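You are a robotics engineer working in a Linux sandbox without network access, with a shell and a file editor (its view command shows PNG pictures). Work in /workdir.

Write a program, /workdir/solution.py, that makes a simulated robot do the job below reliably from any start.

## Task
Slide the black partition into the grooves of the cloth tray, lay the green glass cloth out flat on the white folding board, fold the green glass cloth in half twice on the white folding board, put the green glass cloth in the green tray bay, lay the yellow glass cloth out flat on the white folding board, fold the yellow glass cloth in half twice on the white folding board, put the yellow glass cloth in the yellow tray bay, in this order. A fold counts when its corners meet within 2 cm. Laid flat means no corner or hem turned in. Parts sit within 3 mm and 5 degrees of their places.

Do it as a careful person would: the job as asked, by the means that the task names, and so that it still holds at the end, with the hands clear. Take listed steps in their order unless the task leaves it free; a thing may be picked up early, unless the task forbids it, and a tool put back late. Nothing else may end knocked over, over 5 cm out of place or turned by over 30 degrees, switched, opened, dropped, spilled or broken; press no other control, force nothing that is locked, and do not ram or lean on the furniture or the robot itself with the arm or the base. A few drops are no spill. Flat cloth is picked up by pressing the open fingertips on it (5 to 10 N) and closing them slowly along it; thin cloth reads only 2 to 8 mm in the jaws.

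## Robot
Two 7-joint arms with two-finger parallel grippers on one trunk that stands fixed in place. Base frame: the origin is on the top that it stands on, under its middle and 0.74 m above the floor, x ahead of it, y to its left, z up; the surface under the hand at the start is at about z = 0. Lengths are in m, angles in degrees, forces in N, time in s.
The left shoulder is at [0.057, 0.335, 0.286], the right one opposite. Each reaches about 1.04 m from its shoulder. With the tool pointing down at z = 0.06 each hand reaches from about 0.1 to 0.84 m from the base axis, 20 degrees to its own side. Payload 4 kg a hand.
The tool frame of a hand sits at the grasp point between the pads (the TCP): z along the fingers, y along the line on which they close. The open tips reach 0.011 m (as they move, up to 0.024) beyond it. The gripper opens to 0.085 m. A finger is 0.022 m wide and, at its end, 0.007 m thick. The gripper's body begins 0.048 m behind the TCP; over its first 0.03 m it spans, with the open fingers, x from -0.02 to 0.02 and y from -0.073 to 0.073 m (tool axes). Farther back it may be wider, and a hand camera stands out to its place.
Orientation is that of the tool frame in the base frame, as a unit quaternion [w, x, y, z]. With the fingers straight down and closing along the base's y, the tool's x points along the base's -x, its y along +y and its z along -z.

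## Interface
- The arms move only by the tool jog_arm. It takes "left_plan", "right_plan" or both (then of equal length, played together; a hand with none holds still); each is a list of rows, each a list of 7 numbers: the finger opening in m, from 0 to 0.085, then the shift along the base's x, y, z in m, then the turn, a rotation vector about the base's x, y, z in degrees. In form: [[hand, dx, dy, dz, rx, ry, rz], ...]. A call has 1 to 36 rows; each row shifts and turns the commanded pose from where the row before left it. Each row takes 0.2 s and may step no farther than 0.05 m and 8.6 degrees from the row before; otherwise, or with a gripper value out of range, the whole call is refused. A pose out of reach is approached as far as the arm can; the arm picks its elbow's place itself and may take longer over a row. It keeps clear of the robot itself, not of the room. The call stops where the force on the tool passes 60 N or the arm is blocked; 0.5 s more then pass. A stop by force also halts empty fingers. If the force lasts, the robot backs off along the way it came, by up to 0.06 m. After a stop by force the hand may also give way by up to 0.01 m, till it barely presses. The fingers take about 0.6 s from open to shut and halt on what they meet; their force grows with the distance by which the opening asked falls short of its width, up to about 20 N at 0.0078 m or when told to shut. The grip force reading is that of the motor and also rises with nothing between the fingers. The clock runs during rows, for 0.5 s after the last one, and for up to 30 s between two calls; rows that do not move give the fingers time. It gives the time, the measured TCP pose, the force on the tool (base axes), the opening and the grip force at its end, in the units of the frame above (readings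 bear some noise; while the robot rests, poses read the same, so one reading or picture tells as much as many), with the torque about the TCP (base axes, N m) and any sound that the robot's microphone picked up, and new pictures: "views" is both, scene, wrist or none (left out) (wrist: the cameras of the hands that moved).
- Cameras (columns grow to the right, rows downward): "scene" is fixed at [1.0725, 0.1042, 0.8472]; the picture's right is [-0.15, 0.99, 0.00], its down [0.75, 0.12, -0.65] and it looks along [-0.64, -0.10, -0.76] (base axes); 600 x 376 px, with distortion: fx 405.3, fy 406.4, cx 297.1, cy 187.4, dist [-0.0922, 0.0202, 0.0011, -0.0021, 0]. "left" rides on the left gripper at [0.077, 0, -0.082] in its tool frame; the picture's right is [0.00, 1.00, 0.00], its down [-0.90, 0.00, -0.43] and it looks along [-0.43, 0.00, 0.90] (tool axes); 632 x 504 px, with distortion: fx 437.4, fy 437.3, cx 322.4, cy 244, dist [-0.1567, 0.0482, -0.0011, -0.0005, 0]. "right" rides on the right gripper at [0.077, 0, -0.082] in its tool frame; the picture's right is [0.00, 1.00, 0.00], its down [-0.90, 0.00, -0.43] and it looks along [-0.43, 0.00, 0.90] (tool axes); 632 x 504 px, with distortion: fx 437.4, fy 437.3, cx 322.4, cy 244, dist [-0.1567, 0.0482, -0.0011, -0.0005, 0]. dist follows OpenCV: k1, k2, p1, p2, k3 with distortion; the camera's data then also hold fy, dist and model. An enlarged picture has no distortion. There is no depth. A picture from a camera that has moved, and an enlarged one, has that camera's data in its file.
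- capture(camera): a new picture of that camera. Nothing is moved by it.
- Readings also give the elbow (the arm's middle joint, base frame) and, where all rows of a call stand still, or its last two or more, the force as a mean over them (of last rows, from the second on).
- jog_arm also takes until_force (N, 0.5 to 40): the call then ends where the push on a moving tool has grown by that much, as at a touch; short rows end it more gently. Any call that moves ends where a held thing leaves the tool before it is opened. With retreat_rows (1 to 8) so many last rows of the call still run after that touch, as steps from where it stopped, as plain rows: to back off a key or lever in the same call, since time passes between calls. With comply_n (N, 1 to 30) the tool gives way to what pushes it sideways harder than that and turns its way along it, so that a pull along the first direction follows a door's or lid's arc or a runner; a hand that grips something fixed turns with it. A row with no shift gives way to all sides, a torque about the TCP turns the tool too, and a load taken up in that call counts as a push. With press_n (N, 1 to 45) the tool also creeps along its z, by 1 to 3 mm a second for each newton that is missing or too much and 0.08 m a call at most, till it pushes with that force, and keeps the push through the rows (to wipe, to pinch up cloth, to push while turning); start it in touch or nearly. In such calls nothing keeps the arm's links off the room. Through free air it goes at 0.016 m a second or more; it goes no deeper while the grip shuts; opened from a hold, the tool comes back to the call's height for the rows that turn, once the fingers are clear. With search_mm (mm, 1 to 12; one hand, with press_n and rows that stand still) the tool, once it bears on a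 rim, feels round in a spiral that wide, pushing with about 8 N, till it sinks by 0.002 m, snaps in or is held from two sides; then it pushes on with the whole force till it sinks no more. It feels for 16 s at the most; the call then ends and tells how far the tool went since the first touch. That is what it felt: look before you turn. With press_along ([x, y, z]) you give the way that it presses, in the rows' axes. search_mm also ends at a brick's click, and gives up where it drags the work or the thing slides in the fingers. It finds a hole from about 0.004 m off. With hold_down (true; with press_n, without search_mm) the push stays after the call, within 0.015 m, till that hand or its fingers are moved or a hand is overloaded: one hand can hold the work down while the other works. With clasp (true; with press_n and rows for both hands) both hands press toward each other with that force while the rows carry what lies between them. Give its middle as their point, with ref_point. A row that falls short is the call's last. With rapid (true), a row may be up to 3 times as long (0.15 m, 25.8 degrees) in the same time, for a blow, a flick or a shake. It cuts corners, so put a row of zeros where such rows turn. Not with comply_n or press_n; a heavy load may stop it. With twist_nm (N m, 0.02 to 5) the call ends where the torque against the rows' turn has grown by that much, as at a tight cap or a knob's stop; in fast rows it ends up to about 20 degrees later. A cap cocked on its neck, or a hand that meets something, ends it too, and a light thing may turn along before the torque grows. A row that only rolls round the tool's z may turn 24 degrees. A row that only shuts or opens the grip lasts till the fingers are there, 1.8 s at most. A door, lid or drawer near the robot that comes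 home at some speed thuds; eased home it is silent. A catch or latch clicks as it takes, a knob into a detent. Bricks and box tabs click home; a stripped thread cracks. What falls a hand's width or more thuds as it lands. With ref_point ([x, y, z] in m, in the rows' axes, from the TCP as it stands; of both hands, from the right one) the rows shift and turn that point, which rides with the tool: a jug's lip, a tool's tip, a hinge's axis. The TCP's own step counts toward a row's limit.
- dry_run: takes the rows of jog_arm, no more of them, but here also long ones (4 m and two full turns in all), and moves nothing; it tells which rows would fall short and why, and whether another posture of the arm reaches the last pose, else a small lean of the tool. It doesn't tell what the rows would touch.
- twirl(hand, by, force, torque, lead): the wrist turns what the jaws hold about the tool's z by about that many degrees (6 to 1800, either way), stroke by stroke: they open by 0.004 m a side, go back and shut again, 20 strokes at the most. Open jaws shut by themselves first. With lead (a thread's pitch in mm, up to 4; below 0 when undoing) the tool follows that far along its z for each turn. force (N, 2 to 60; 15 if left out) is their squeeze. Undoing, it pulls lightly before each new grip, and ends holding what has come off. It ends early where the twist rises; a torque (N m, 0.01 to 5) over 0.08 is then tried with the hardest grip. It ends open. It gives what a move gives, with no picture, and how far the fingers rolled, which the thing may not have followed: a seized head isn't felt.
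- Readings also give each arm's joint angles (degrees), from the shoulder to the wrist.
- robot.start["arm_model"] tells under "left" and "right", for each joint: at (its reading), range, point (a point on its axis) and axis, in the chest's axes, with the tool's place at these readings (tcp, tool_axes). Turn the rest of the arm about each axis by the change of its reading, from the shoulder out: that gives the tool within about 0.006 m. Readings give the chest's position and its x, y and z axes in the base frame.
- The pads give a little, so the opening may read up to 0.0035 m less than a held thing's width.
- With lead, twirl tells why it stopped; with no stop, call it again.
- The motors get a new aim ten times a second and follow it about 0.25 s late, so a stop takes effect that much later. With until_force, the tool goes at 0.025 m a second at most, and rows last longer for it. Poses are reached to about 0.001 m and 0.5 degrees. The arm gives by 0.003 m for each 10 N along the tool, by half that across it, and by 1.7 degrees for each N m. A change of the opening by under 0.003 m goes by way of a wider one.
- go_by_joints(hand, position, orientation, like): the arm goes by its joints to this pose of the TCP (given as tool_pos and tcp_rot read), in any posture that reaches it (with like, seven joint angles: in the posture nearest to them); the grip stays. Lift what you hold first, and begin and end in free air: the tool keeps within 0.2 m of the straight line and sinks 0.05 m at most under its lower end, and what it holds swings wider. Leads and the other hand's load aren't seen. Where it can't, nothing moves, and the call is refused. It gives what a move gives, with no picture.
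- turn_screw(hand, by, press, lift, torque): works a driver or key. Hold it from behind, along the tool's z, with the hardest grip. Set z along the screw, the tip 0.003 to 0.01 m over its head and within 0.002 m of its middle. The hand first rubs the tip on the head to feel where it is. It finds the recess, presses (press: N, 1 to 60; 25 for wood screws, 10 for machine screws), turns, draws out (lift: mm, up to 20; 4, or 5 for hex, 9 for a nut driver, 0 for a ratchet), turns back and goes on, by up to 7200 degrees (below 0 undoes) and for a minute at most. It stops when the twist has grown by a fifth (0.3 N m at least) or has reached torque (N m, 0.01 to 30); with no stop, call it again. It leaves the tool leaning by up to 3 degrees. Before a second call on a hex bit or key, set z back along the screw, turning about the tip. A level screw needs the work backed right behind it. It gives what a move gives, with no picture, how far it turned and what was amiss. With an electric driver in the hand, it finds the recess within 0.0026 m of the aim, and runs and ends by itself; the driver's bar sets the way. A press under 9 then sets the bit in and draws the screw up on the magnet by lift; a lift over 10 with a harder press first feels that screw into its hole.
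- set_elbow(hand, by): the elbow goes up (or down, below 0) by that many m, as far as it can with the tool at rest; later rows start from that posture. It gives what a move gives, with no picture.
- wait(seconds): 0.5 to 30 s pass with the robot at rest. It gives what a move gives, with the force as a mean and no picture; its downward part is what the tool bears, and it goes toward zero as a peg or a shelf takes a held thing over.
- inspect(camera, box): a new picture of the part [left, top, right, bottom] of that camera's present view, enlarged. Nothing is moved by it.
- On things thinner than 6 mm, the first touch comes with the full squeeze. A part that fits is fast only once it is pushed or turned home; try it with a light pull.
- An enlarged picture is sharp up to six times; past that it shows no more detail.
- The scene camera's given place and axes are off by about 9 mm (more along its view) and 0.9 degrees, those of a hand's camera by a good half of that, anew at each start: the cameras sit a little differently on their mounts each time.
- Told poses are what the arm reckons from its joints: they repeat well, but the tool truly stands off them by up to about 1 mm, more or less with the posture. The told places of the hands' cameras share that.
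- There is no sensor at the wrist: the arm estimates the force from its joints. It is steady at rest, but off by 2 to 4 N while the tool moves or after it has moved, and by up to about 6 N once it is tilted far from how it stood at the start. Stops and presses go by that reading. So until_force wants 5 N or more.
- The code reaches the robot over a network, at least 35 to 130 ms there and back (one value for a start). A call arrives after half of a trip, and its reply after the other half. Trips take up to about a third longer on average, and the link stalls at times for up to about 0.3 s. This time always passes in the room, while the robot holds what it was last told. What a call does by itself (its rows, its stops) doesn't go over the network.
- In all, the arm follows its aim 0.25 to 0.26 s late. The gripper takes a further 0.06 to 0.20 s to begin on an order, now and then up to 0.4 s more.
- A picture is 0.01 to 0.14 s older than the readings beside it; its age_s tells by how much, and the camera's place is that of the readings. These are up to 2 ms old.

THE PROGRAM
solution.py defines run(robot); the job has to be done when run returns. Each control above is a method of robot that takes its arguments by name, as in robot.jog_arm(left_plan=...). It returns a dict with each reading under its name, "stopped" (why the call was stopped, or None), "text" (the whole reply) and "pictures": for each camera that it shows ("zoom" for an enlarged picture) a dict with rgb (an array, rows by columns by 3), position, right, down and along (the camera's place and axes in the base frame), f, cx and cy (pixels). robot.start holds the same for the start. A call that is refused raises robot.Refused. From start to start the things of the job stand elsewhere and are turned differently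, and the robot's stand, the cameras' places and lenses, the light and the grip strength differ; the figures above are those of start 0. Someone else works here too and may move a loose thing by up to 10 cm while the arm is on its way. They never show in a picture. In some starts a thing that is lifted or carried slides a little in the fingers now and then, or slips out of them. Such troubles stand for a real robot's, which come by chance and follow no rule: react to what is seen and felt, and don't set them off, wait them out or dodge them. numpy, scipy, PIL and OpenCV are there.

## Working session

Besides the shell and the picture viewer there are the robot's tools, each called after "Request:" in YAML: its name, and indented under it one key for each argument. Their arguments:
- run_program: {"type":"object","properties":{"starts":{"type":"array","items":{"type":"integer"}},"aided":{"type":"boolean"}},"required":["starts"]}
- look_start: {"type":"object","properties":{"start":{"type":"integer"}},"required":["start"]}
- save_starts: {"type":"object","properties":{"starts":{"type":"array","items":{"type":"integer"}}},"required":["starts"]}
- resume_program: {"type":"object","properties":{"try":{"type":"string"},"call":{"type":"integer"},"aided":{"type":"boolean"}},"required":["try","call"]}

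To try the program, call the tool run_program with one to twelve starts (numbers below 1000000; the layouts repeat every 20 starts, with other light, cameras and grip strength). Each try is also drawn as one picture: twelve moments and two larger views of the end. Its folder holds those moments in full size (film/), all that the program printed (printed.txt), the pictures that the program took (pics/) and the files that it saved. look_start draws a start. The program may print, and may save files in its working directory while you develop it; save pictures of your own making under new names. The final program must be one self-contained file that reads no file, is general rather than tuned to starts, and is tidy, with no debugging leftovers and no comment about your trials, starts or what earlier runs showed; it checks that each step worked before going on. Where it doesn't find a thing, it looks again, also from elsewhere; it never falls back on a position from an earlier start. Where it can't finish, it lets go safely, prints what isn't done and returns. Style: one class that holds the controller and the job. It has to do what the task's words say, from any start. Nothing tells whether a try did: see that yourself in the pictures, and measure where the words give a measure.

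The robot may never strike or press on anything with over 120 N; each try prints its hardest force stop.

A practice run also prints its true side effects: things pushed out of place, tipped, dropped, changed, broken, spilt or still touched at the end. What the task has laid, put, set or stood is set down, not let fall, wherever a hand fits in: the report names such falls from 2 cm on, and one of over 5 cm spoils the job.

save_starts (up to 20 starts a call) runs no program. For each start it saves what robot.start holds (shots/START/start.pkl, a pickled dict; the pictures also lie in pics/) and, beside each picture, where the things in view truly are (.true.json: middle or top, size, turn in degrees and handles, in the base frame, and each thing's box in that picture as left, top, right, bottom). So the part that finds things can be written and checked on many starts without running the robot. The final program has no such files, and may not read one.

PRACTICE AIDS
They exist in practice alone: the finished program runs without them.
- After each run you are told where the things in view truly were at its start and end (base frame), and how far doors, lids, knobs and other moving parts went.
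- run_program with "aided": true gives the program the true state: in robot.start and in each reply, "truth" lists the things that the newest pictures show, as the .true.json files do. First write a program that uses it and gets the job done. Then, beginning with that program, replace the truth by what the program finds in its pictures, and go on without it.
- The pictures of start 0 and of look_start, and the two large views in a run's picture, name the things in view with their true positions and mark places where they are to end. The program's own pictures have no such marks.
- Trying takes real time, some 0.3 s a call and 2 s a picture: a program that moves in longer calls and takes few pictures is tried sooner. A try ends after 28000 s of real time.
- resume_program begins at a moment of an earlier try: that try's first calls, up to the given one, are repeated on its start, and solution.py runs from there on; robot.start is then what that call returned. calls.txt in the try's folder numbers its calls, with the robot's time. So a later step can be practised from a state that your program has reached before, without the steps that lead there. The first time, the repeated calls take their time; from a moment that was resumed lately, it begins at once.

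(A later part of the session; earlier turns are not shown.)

View /workdir/pics/m.png

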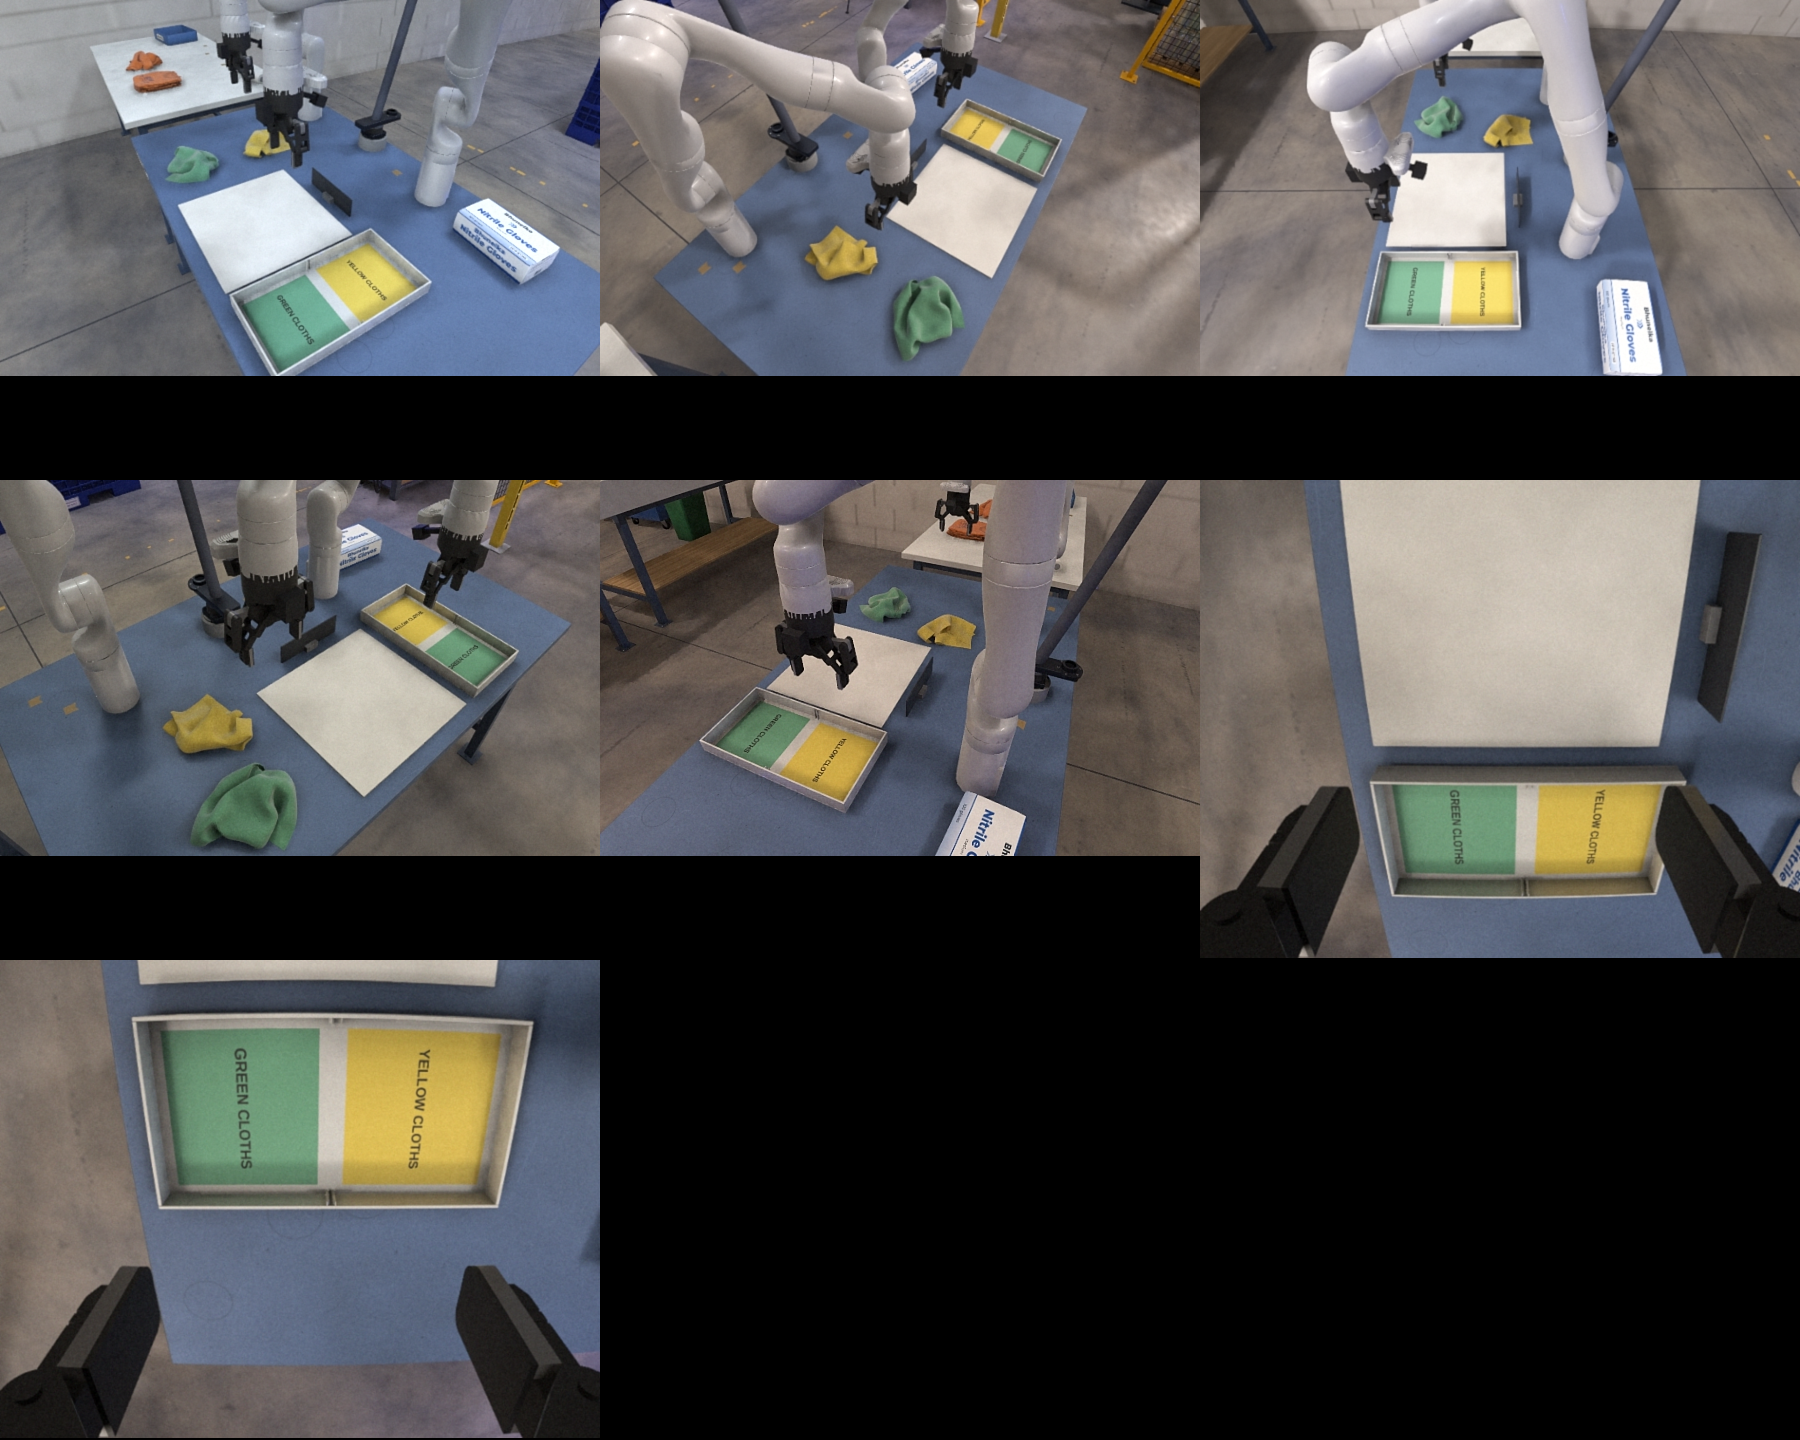

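```bash
cd /workdir/dev; wc -l p*.py hooks.py r7.py; cat p0_head.py p1_motion.py
```

```text
  108 p0_head.py
  134 p1_motion.py
  274 p2_see.py
  195 p3_part.py
  147 p4_clothsee.py
  127 p5_clothmove.py
  196 p6_flat.py
   81 p7_fold.py
   53 p8_job.py
   18 pick.py
   30 pinches.py
   11 pl.py
  108 hooks.py
   56 r7.py
 1538 total
"""Fits the partition into the cloth tray, then lays out, folds and stores two glass cloths."""
import contextlib
import itertools
from types import SimpleNamespace

import cv2
import numpy as np
from scipy.ndimage import gaussian_filter1d, minimum_filter1d
from scipy.optimize import least_squares
from scipy.spatial.transform import Rotation

HANDS = ("left", "right")
SIDE = {"left": 1, "right": -1}
OTHER = {"left": "right", "right": "left"}
UP = np.array([0.0, 0.0, 1.0])
FINGERS_DOWN = Rotation.from_quat([0, 1, 0, 0])

OPEN = 0.085                                  # widest opening of the jaws
CAMERA = np.array([0.077, 0.0, -0.082])       # a hand's camera in its tool frame
WRIST = 0.3095                                # from the wrist's centre to the TCP
REACH = (0.3, 0.705)                          # nearest and farthest that the wrist is sent from its shoulder
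YAW_RANGE = (-5.0, 275.0)                     # turns that suit the left wrist; mirrored for the right
REST_JOINTS = np.array([-45, 15, -45, 112, 12, 60, 80])
GIVE = 0.0003                                 # m for each N along the tool

BOARD = (0.346, 0.356, 0.005)                 # size along its x and y, height of its top
TRAY = (0.38, 0.2, 0.036)
TRAY_FLOOR, TRAY_WALL = 0.004, 0.004
BAY_OFFSET = 0.094                            # from the grooves to the middle of a bay
LABEL = (0.16, 0.17)                          # the coloured floor of a bay
PARTITION = (0.003, 0.19, 0.06)
STAND = (0.03, 0.04)
CLOTH = 0.274                                 # side of a cloth
BITE = 0.052                                  # opening from which cloth is pinched up
TABLE = (0.05, 0.85, -0.6, 0.75)              # where things are looked for: x from, to, y from, to


class ClothJob:
    """The two-arm controller, its picture processing and the job."""

    def __init__(self, robot):
        self.robot = robot
        self.now = robot.start
        self.grip = {h: float(np.clip(self.now[h + "_opening"], 0, OPEN)) for h in HANDS}
        self.pressed = {h: 0.0 for h in HANDS}
        self.load = {h: None for h in HANDS}
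        self.mount = {camera: np.zeros(6) for camera in (*HANDS, "scene")}
        self.shoulder = {h: np.add(self.now["chest position"], robot.start["arm_model"][h]["point"][1]) for h in HANDS}
        self.board = self.tray = self.stand = self.edge = None

    # ---------------------------------------------------------------- geometry

    @staticmethod
    def unit(v):
        return np.asarray(v, float) / max(np.linalg.norm(v), 1e-9)

    @staticmethod
    def way(degrees):
        """Level unit vector with this heading."""
        return np.array([np.cos(np.radians(degrees)), np.sin(np.radians(degrees))])

    @staticmethod
    def heading(v):
        return float(np.degrees(np.arctan2(v[1], v[0])))

    @staticmethod
    def wrap(degrees, period=360.0):
        return (degrees + period / 2) % period - period / 2

    @classmethod
    def at(cls, frame, x, y, z=None):
        """Base position of a point given in a level frame (x, y, heading)."""
        xy = np.array(frame[:2]) + x * cls.way(frame[2]) + y * cls.way(frame[2] + 90)
        return xy if z is None else np.append(xy, z)

    @classmethod
    def rectangle(cls, frame, size, z=None):
        """The corners, counterclockwise, of a level rectangle round a frame."""
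        return np.array([cls.at(frame, sx * size[0] / 2, sy * size[1] / 2, z) for sx, sy in ((1, -1), (1, 1), (-1, 1), (-1, -1))])

    @classmethod
    def within(cls, frame, points):
        """Level base positions expressed in a frame (x, y, heading)."""
        d = np.asarray(points)[..., :2] - frame[:2]
        return np.stack([d @ cls.way(frame[2]), d @ cls.way(frame[2] + 90)], -1)

    @staticmethod
    def pose(position, yaw, lean=(0.0, 0.0)):
        """A tool pose: position, turn about the vertical, and the degrees by which the fingers lean to x and y."""
        return np.array([*position, yaw, *lean], float)

    @staticmethod
    def attitude(pose):
        lean = Rotation.from_rotvec([pose[5], -pose[4], 0], degrees=True)
        return lean * Rotation.from_euler("z", pose[3], degrees=True) * FINGERS_DOWN

    @classmethod
    def as_pose(cls, position, attitude, rough_yaw):
        along = attitude.apply(UP)
        lean = cls.unit(along[:2]) * np.degrees(np.arctan2(np.hypot(*along[:2]), -along[2]))
        upright = Rotation.from_rotvec([lean[1], -lean[0], 0], degrees=True).inv() * attitude
        return cls.pose(position, rough_yaw + cls.wrap(cls.heading(upright.apply([-1, 0, 0])) - rough_yaw), lean)

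    @staticmethod
    def tip_length(opening):
        """How far the fingertips reach beyond the TCP."""
        return 0.0248 - 1.9 * opening ** 2

    # ---------------------------------------------------------------- moving

    def where(self, hand):
        """The measured pose, its yaw unwound by the readings of the wrist's two rolling joints."""
        (w, x, y, z), joints = self.now[hand + "_tcp_rot"], self.now[hand + "_joint angles"]
        rough = SIDE[hand] * (160 - joints[4] - joints[6])
        return self.as_pose(self.now[hand + "_tool_pos"], Rotation.from_quat([x, y, z, w]), rough)

    def force(self, hand):
        return np.array(self.now[hand + "_ft_force"], float)

    def holds(self, hand):
        return self.grip[hand] == 0 and self.now[hand + "_opening"] > 0.0014

    def is_at(self, hand, pose):
        now = self.where(hand)
        return np.linalg.norm(now[:3] - pose[:3]) < 0.008 and (self.attitude(now) * self.attitude(pose).inv()).magnitude() < 0.08

    def yaws(self, hand, yaw, period=180.0):
        """The yaws that this wrist can take and that equal this one but for whole periods."""
        options = self.wrap(yaw, period) + period * np.arange(-3, 4)
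        return [y for y in options if YAW_RANGE[0] <= SIDE[hand] * y <= YAW_RANGE[1]]

    def stretch(self, hand, pose):
        """Distance from the shoulder to the wrist at this pose."""
        return np.linalg.norm(pose[:3] - WRIST * self.attitude(pose).apply(UP) - self.shoulder[hand])

    def in_reach(self, hand, pose, way=None):
        """This pose, leaned (in line with the shoulder, or along a given line) as far as the reach demands."""
        outward = self.unit(pose[:2] - self.shoulder[hand][:2])
        way = outward if way is None else way * np.sign(way @ outward + 1e-9)
        pose = pose.copy()
        while self.stretch(hand, pose) > REACH[1] and np.hypot(*pose[4:]) < 50:
            pose[4:] += way
        while self.stretch(hand, pose) < REACH[0] and pose[4:] @ way > -30:
            pose[4:] -= way
        return pose

    def tips(self, hand):
        """Where the fingertips are."""
        pose = self.where(hand)
        return pose[:3] + self.tip_length(self.grip[hand]) * self.attitude(pose).apply(UP)

    def by_tips(self, hand, tips, yaw, lean=(0.0, 0.0), way=None):
        """The pose, in reach, that brings the lowest edge of the fingertips to this place."""
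        length = self.tip_length(self.grip[hand])
        pose = self.in_reach(hand, self.pose(tips + length * UP, yaw, lean), way)
        across, _, along = self.attitude(pose).as_matrix().T
        pose[:3] = tips - length * along + 0.01 * abs(across[2]) * UP
        return pose

    def jog(self, plans, **options):
        """Plays rows of any number; tells whether all of them ran."""
        for first in range(0, len(next(iter(plans.values()))), 36):
            rows = {h + "_plan": np.array(plan[first:first + 36], float).tolist() for h, plan in plans.items()}
            self.now = self.robot.jog_arm(**rows, **options)
            if self.now["stopped"]:
                return False
        return True

    def move(self, routes, step=0.045, turn=8.0, rest=0, **options):
        """Takes one or both hands through their lists of poses, in step with each other; tells whether they got there."""
        last = {h: self.where(h) for h in routes}
        for h in routes:
            last[h][:3] += GIVE * self.pressed[h] * self.attitude(last[h]).apply(UP)
            self.pressed[h] = 0.0
        plans = {h: [] for h in routes}
        for goals in zip(*routes.values()):
            legs = {h: goal - last[h] for h, goal in zip(routes, goals)}
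            count = max(max(np.linalg.norm(d[:3]) / step, (abs(d[3]) + np.hypot(*d[4:])) / turn) for d in legs.values())
            count = max(1, int(np.ceil(count)))
            for h, leg in legs.items():
                for _ in range(count):
                    goal = last[h] + leg / count
                    roll = (self.attitude(goal) * self.attitude(last[h]).inv()).as_rotvec(degrees=True)
                    plans[h].append([self.grip[h], *leg[:3] / count, *roll])
                    last[h] = goal
        for h in routes:
            plans[h] += [[self.grip[h]] + [0] * 6] * rest
        return self.jog(plans, **options) and all(self.is_at(h, route[-1]) for h, route in routes.items())

    def travel(self, goals, height=0.16, rest=1):
        """Brings empty hands to these poses, clear of all that is on the table; an idle hand goes aside meanwhile."""
        idle = [h for h in HANDS if h not in goals and not self.load[h]]
        aside = {h: self.rest_pose(h) for h in idle if not self.is_at(h, self.rest_pose(h))}
        arrived = self.cross_over({**aside, **goals}, height, rest)
        strayed = [h for h, goal in goals.items() if not (arrived or self.is_at(h, goal))]
        for h in idle + strayed:
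            self.straighten(h)
        return not strayed or self.cross_over(goals, height, rest)

    def cross_over(self, goals, height, rest):
        """Takes the hands up to this height, across, and down to their goals."""
        routes = {}
        for h, goal in goals.items():
            rise, over = self.where(h), goal.copy()
            rise[2], over[2] = max(rise[2], height), max(over[2], height)
            routes[h] = [self.in_reach(h, rise), self.in_reach(h, over), goal]
        for k in (2, 0):
            if all(np.allclose(r[k], r[1] if k else self.where(h), atol=1e-3) for h, r in routes.items()):
                routes = {h: r[:k] + r[k + 1:] for h, r in routes.items()}
        return (not routes or self.move(routes, step=0.07, turn=15.0, rest=rest, rapid=True)
                or self.move({h: [goal] for h, goal in goals.items()}, rest=rest))

    def park(self):
        self.travel({}, rest=0)

    def rest_pose(self, hand):
        return self.pose((0.36, SIDE[hand] * 0.42, 0.26), SIDE[hand] * 90)

    def straighten(self, hand):
        """Puts an empty arm right, at rest, if its elbow has sunk or swung inward, or if its joints have wound up."""
        pose, elbow = self.rest_pose(hand), self.now[hand + "_elbow"]
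        if SIDE[hand] * elbow[1] < 0.27 or elbow[2] < 0.65:
            self.now = self.robot.set_elbow(hand=hand, by=0.2)
        if self.is_at(hand, pose) and np.all(np.abs(self.now[hand + "_joint angles"] - REST_JOINTS) < (75, 60, 75, 60, 75, 55, 90)):
            return
        x, y, z, w = self.attitude(pose).as_quat()
        with contextlib.suppress(self.robot.Refused):
            self.now = self.robot.go_by_joints(hand=hand, position=pose[:3].tolist(), orientation=[w, x, y, z], like=REST_JOINTS.tolist())

    def set_grip(self, hands, opening, rows=2):
        for h in hands:
            self.grip[h] = opening
        self.jog({h: [[opening] + [0] * 6] * rows for h in hands})

    def lift(self, hands, by, step=0.025, **options):
        return self.move({h: [self.where(h) + [0, 0, by, 0, 0, 0]] for h in hands}, step=step, **options)

    def let_go(self, hands, opening):
        self.set_grip(hands, opening)
        self.load.update({h: None for h in hands})
        self.lift(hands, 0.07)
```

```bash
cd /workdir/dev; cat p2_see.py
```

```text
    # ---------------------------------------------------------------- pictures

    @staticmethod
    def axes(pic):
        return np.stack([pic["right"], pic["down"], pic["along"]], 1)

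    @classmethod
    def remounted(cls, pic, error):
        """The picture with its told place and axes corrected by the error of the camera's mount."""
        u, _, v = np.linalg.svd(pic["told"][1])
        axes = u @ v @ Rotation.from_rotvec(error[3:]).as_matrix()
        return dict(pic, position=pic["told"][0] + u @ v @ error[:3], right=axes[:, 0], down=axes[:, 1], along=axes[:, 2])

    def calibrated(self, pic, camera):
        pic = {"fy": pic["f"], "dist": np.zeros(5), **pic, "camera": camera, "told": (pic["position"], self.axes(pic)),
               "opening": self.now.get(camera + "_opening")}
        return self.remounted(pic, self.mount[camera])

    def picture(self, camera):
        return self.calibrated(self.robot.capture(camera=camera)["pictures"][camera], camera)

    def close_up(self, frame, size):
        """An enlarged picture, by the scene camera, of a level rectangle."""
        whole = self.calibrated(self.robot.start["pictures"]["scene"], "scene")
        pixels = np.clip(self.project(whole, self.rectangle(frame, size, 0.0)), 0, whole["rgb"].shape[1::-1])
        box = [int(v) for v in (*pixels.min(0), *pixels.max(0))]
        return self.calibrated(self.robot.inspect(camera="scene", box=box)["pictures"]["zoom"], "scene")

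    def view_pose(self, hand, target, height, yaw, slant=15.0):
        """Where the hand has to be for its camera, at this height, to see the target slanting down."""
        camera = np.append(target[:2] - self.way(yaw) * height * np.tan(np.radians(slant)), height)
        upright = self.pose((0, 0, 0), yaw)
        return self.in_reach(hand, self.pose(camera - self.attitude(upright).apply(CAMERA), yaw))

    def view(self, hand, target, height, yaw, slant=15.0):
        self.grip[hand] = OPEN
        self.travel({hand: self.view_pose(hand, target, height, yaw, slant)}, rest=2)
        return self.picture(hand)

    def survey(self):
        """Pictures of the table: by the scene camera, then by the hands' cameras from several places."""
        self.park()
        yield self.picture("scene")
        for hand, spots in (("left", ((0.5, 0.15), (0.5, 0.42), (0.3, 0.2))), ("right", ((0.5, -0.2), (0.3, -0.2)))):
            for spot in spots:
                yield self.view(hand, np.array(spot), 0.44, SIDE[hand] * 90)

    def search(self, finder, name):
        for pic in self.survey():
            found = finder(pic)
            if found is not None:
                return found
        raise RuntimeError("the %s was not found" % name)

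    @classmethod
    def project(cls, pic, points):
        local = (np.asarray(points, float) - pic["position"]) @ cls.axes(pic)
        x, y = np.moveaxis(local[..., :2] / np.maximum(local[..., 2:], 1e-6), -1, 0)
        k1, k2, p1, p2, k3 = pic["dist"]
        r2 = np.minimum(x * x + y * y, 2.0)
        gain = 1 + r2 * (k1 + r2 * (k2 + r2 * k3))
        u = x * gain + 2 * p1 * x * y + p2 * (r2 + 2 * x * x)
        v = y * gain + p1 * (r2 + 2 * y * y) + 2 * p2 * x * y
        return np.stack([pic["cx"] + pic["f"] * u, pic["cy"] + pic["fy"] * v], -1).astype(np.float32)

    @staticmethod
    def unhidden(pic, pixels):
        """Which pixels lie in the picture and are not covered by the camera's own fingers."""
        u, v = pixels[..., 0], pixels[..., 1]
        rows, columns = pic["rgb"].shape[:2]
        inside = (u > 2) & (u < columns - 3) & (v > 2) & (v < rows - 3)
        if pic["camera"] == "scene":
            return inside
        beyond_tips = v < pic["cy"] + (0.12 if pic["opening"] > 0.08 else 0.03) * pic["f"]
        return inside & (beyond_tips | (np.abs(u - pic["cx"]) < (3.9 * pic["opening"] - 0.06) * pic["f"]))

    @classmethod
    def top_view(cls, pic, box, z, cell):
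        """The picture as a map of the level z (rows along x, columns along y), and which cells it shows."""
        x, y = np.meshgrid(np.arange(box[0], box[1], cell), np.arange(box[2], box[3], cell), indexing="ij")
        pixels = cls.project(pic, np.stack([x, y, np.full_like(x, z)], -1))
        return cv2.remap(pic["rgb"], pixels, None, cv2.INTER_LINEAR).astype(np.float32), cls.unhidden(pic, pixels)

    @staticmethod
    def coloured(image, colour):
        """Mask of the green or the yellow parts of an image."""
        red, green, blue = np.moveaxis(np.log(cv2.GaussianBlur(image, (0, 0), 0.8) + 8), -1, 0)
        tint = green - (red + blue) / 2
        if colour == "green":
            return (tint > 0.11) & (green > red + 0.07) & (green > blue - 0.03) & (green > 3.6)
        return (tint > 0.14) & (red > blue + 0.55) & (red > green - 0.03) & (red > 3.9)

    @classmethod
    def rectangles(cls, mask, box, cell, clean):
        """For each patch of a map: its frame (y along the longer side), length, width and how well it fills them."""
        mask = cv2.morphologyEx(mask.astype(np.uint8), cv2.MORPH_OPEN, np.ones((int(clean / cell) | 1,) * 2))
        for contour in cv2.findContours(mask, cv2.RETR_EXTERNAL, cv2.CHAIN_APPROX_SIMPLE)[0]:
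            corners = cv2.boxPoints(cv2.minAreaRect(contour))[:, ::-1] * cell + [box[0], box[2]]
            short, long = sorted((corners[1] - corners[0], corners[2] - corners[1]), key=np.linalg.norm)
            length, width = np.linalg.norm(long), np.linalg.norm(short)
            frame = np.array([*corners.mean(0), cls.wrap(cls.heading(long) - 90, 180)])
            yield frame, length, width, cv2.contourArea(contour) * cell ** 2 / max(length * width, 1e-9)

    def spot_board(self, pic):
        image, shown = self.top_view(pic, TABLE, BOARD[2], 0.004)
        white = image.min(2) * shown
        for share in (0.7, 0.8, 0.6):
            for frame, length, width, fill in self.rectangles(white > share * np.percentile(white, 96), TABLE, 0.004, 0.06):
                if 0.32 < width and length < 0.39 and fill > 0.85:
                    return np.array([*frame[:2], self.wrap(frame[2], 90)])
        return None

    def spot_tray(self, pic):
        """The tray's frame; its x points to the green bay."""
        image, shown = self.top_view(pic, TABLE, TRAY_FLOOR, 0.003)
        labels = [[frame for frame, length, width, fill in self.rectangles(self.coloured(image, c) & shown, TABLE, 0.003, 0.009)
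                   if 0.1 < width and length < 0.19 and fill > 0.82] for c in ("green", "yellow")]
        for green in labels[0]:
            for yellow in labels[1]:
                apart = green[:2] - yellow[:2]
                if abs(np.linalg.norm(apart) - 2 * BAY_OFFSET) < 0.03:
                    return np.array([*(green[:2] + yellow[:2]) / 2, self.heading(apart)])
        return None

    def dark_patches(self, pic, z):
        """Frames of the dark grey patches of the partition's size that the left hand reaches, the likeliest first."""
        image, shown = self.top_view(pic, TABLE, z, 0.002)
        red, green, blue = np.moveaxis(image + 1, -1, 0)
        table = shown & (blue > 1.2 * red)
        if not table.any():
            return []
        grey = shown & (blue / red < 0.89 * np.median((blue / red)[table])) & (blue > 0.6 * green)
        found = []
        for darkness in (0.55, 0.85):
            dark = cv2.morphologyEx(np.uint8(grey & (blue < darkness * np.median(blue[table]))), cv2.MORPH_CLOSE, np.ones((3, 3)))
            for frame, length, width, fill in self.rectangles(dark, TABLE, 0.002, 0.006):
                known = any(np.linalg.norm(frame[:2] - other[:2]) < 0.015 for _, other in found)
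                if 0.16 < length < 0.27 and width < 0.11 and fill > 0.5 and frame[0] > 0.15 and frame[1] > -0.15 and not known:
                    found.append((abs(length - PARTITION[1]) + 0.3 * abs(width - PARTITION[2]) - 0.05 * fill, frame))
        return [frame for _, frame in sorted(found, key=lambda patch: patch[0])]

    # ---------------------------------------------------------------- fitting outlines

    @staticmethod
    def contrast(pic, kind):
        """An image in which a thing of this kind is brighter than what surrounds it."""
        red, green, blue = np.moveaxis(pic["rgb"].astype(np.float32), -1, 0)
        return {"white": red, "label": green - np.minimum(red, blue), "black": -100 * np.log(blue + 30)}[kind]

    @classmethod
    def outer_edges(cls, pic, frame, size, kind):
        """The outline of a box on the table; each edge is (one end, other end, way out, kind of contrast)."""
        edges = []
        for k in range(4):
            out = np.append(cls.way(frame[2] + 90 * k), 0)
            top, foot = cls.rectangle(frame, size, size[2]), cls.rectangle(frame, size, 0.0)
            corners = foot if size[2] > 0.01 and (pic["position"] - top[k]) @ out > 0 else top
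            edges.append((corners[k], corners[(k + 1) % 4], out, kind))
        return edges

    @classmethod
    def label_edges(cls, pic, tray, size=LABEL):
        return [edge for side in (1, -1) for edge in
                cls.outer_edges(pic, (*cls.at(tray, side * BAY_OFFSET, 0), tray[2]), (*size, TRAY_FLOOR), "label")]

    @classmethod
    def edge_rays(cls, pic, edge, span):
        """Rays (in the camera's axes) to where the picture shows this edge, at most span from where it should be."""
        a, b, out, kind = edge
        spots = a + np.linspace(0.06, 0.94, 25)[:, None] * (b - a)
        offsets = np.arange(-span, span + 1e-9, 0.00025)
        pixels = cls.project(pic, spots[:, None] + offsets[:, None] * out)
        profile = cv2.remap(cls.contrast(pic, kind), pixels, None, cv2.INTER_LINEAR)
        slope = -4 * np.gradient(cv2.GaussianBlur(profile, (0, 0), 2.5, sigmaY=0.01), axis=1)
        shown = cls.unhidden(pic, pixels)
        peak, row = (slope * shown).argmax(1), np.arange(len(spots))
        k = np.clip(peak, 4, len(offsets) - 5)
        good = (k == peak) & (slope[row, k] > 5) & shown[row, k - 4] & shown[row, k + 4]
        before, top, after = (slope[row, k + d] for d in (-1, 0, 1))
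        found = offsets[k] + 0.000125 * (before - after) / np.minimum(before - 2 * top + after, -1e-9)
        return ((spots + found[:, None] * out)[good] - pic["position"]) @ cls.axes(pic)

    @classmethod
    def fit(cls, model, guess, spread, spans):
        """Fits numbers so that the edges lie on the pictures; model(numbers) lists (picture, edges).

        Gives the numbers and the share of the expected edge points that agree with them."""
        numbers = guess = np.array(guess, float)

        def misses(x):
            rows = []
            for (pic, edges), found in zip(model(x), rays):
                for (a, b, _, _), ray in zip(edges, found):
                    normal = cls.unit(np.cross(a - pic["position"], b - a))
                    rows.append(ray @ cls.axes(pic).T @ normal / 0.0004)
            return np.concatenate(rows + [2 * (x - guess) / spread])

        for span in spans:
            rays = [[cls.edge_rays(pic, edge, span) for edge in edges] for pic, edges in model(numbers)]
            result = least_squares(misses, numbers, x_scale=spread, loss="cauchy" if span < 0.01 else "soft_l1", max_nfev=25)
            numbers = result.x
        expected = sum(cls.unhidden(pic, cls.project(pic, a + np.linspace(0.06, 0.94, 25)[:, None] * (b - a))).sum()
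                       for pic, edges in model(numbers) for a, b, _, _ in edges)
        return numbers, np.sum(np.abs(result.fun[:-len(guess)]) < 3) / max(expected, 20)

    def fit_tray(self, pic, guess):
        """The tray's frame, if the picture shows it near this guess."""
        frame, share = self.fit(lambda x: [(pic, self.label_edges(pic, x) + self.outer_edges(pic, x, TRAY, "white"))],
                                guess, np.array([0.05, 0.05, 10]), (0.012, 0.005, 0.002))
        return frame if share > 0.35 else None

    def follow_tray(self):
        """Checks with the scene camera that the tray is where it was measured, and finds it anew if it is not."""
        frame = self.fit_tray(self.close_up(self.tray, (0.5, 0.3)), self.tray)
        if frame is None:
            guess = self.spot_tray(self.picture("scene"))
            if guess is None and any(self.load.values()):
                return
            guess = self.search(self.spot_tray, "cloth tray") if guess is None else guess
            frame = self.fit_tray(self.close_up(guess, (0.5, 0.3)), guess)
            frame = guess if frame is None else frame
        if np.linalg.norm(frame[:2] - self.tray[:2]) > 0.004 or abs(frame[2] - self.tray[2]) > 1.5:
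            self.tray = frame

    def table_edge(self, pic):
        """The board's x at which the table ends; None where the picture shows no end within reach."""
        xs = np.arange(BOARD[0] / 2 + 0.012, BOARD[0] / 2 + 0.12, 0.001)
        pixels = self.project(pic, [[self.at(self.board, x, y, 0.0) for x in xs] for y in np.linspace(-0.14, 0.14, 29)])
        strip = np.log(cv2.remap(pic["rgb"], pixels, None, cv2.INTER_LINEAR) + 8.0)
        hue = np.ma.median(np.ma.array(strip[..., 2] - strip[..., 0], mask=~self.unhidden(pic, pixels)), axis=0)
        change = np.ma.filled(np.abs(hue[6:] - hue[:-6]), 0)
        return xs[change.argmax() + 3] if change.max() > 0.2 else None

    def calibrate(self):
        """Finds the board, the tray and the table's far edge, and from several views the errors of the camera mounts."""
        board, tray = self.search(self.spot_board, "folding board"), self.search(self.spot_tray, "cloth tray")
        of_board = [self.view(hand, self.at(board, x, SIDE[hand] * y), height, SIDE[hand] * yaw) for hand in ("right", "left")
                    for x, y, height, yaw in ((-0.02, 0.1, 0.4, 90), (-0.04, -0.02, 0.36, 10), (-0.07, 0.16, 0.27, 10),
                                              (-0.12, 0.13, 0.26, 180), (-0.12, -0.05, 0.3, 180))]
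        of_tray = [self.view("left", self.at(tray, x, y), height, yaw, 13)
                   for x, y, height, yaw in ((0.06, 0.04, 0.3, 180), (-0.04, -0.04, 0.3, 180), (0, 0.02, 0.4, 90))]

        def by_hands(x):
            seen = [self.remounted(p, x[:6] if p["camera"] == "left" else x[6:12]) for p in of_board + of_tray]
            return ([(p, self.outer_edges(p, x[12:15], (*x[18:20], BOARD[2]), "white")) for p in seen[:len(of_board)]]
                    + [(p, self.label_edges(p, x[15:18], x[20:22])) for p in seen[len(of_board):]])

        def by_scene(x):
            p = self.remounted(overview, x)
            return [(p, self.outer_edges(p, self.board, BOARD, "white") + self.label_edges(p, self.tray)
                     + self.outer_edges(p, self.tray, TRAY, "white"))]

        guess = [*np.zeros(12), *self.refine(board, of_board, self.spot_board),
                 *self.refine(tray, of_tray, self.spot_tray), *BOARD[:2], *LABEL]
        spread = np.array(([0.004] * 3 + [0.008] * 3) * 2 + [0.05, 0.05, 10] * 2 + [0.003] * 4)
        x, share = self.fit(by_hands, guess, spread, (0.02, 0.01, 0.004, 0.002))
        if share < 0.75:
            return False
        self.mount["left"], self.mount["right"], self.board, self.tray = x[:6], x[6:12], x[12:15], x[15:18]
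        ends = [x for x in (self.table_edge(self.remounted(p, self.mount[p["camera"]])) for p in of_board) if x is not None]
        self.edge = np.median(ends) if len(ends) > 1 else None
        self.park()
        overview = self.close_up((*(self.board[:2] * 0.62 + self.tray[:2] * 0.38), self.board[2]), (0.46, 0.7))
        spotted = self.spot_board(self.remounted(overview, np.zeros(6)))
        shift = np.zeros(2) if spotted is None else self.board[:2] - spotted[:2]
        guess = np.append(np.append(shift, 0) @ overview["told"][1], np.zeros(3))
        self.mount["scene"], share = self.fit(by_scene, guess, np.full(6, 0.02), (0.012, 0.006, 0.003))
        return share > 0.4

    @staticmethod
    def refine(frame, pictures, finder):
        """The middle one of the frames that these closer pictures give, if they give any."""
        return np.median([found for found in map(finder, pictures) if found is not None] or [frame], axis=0)
```

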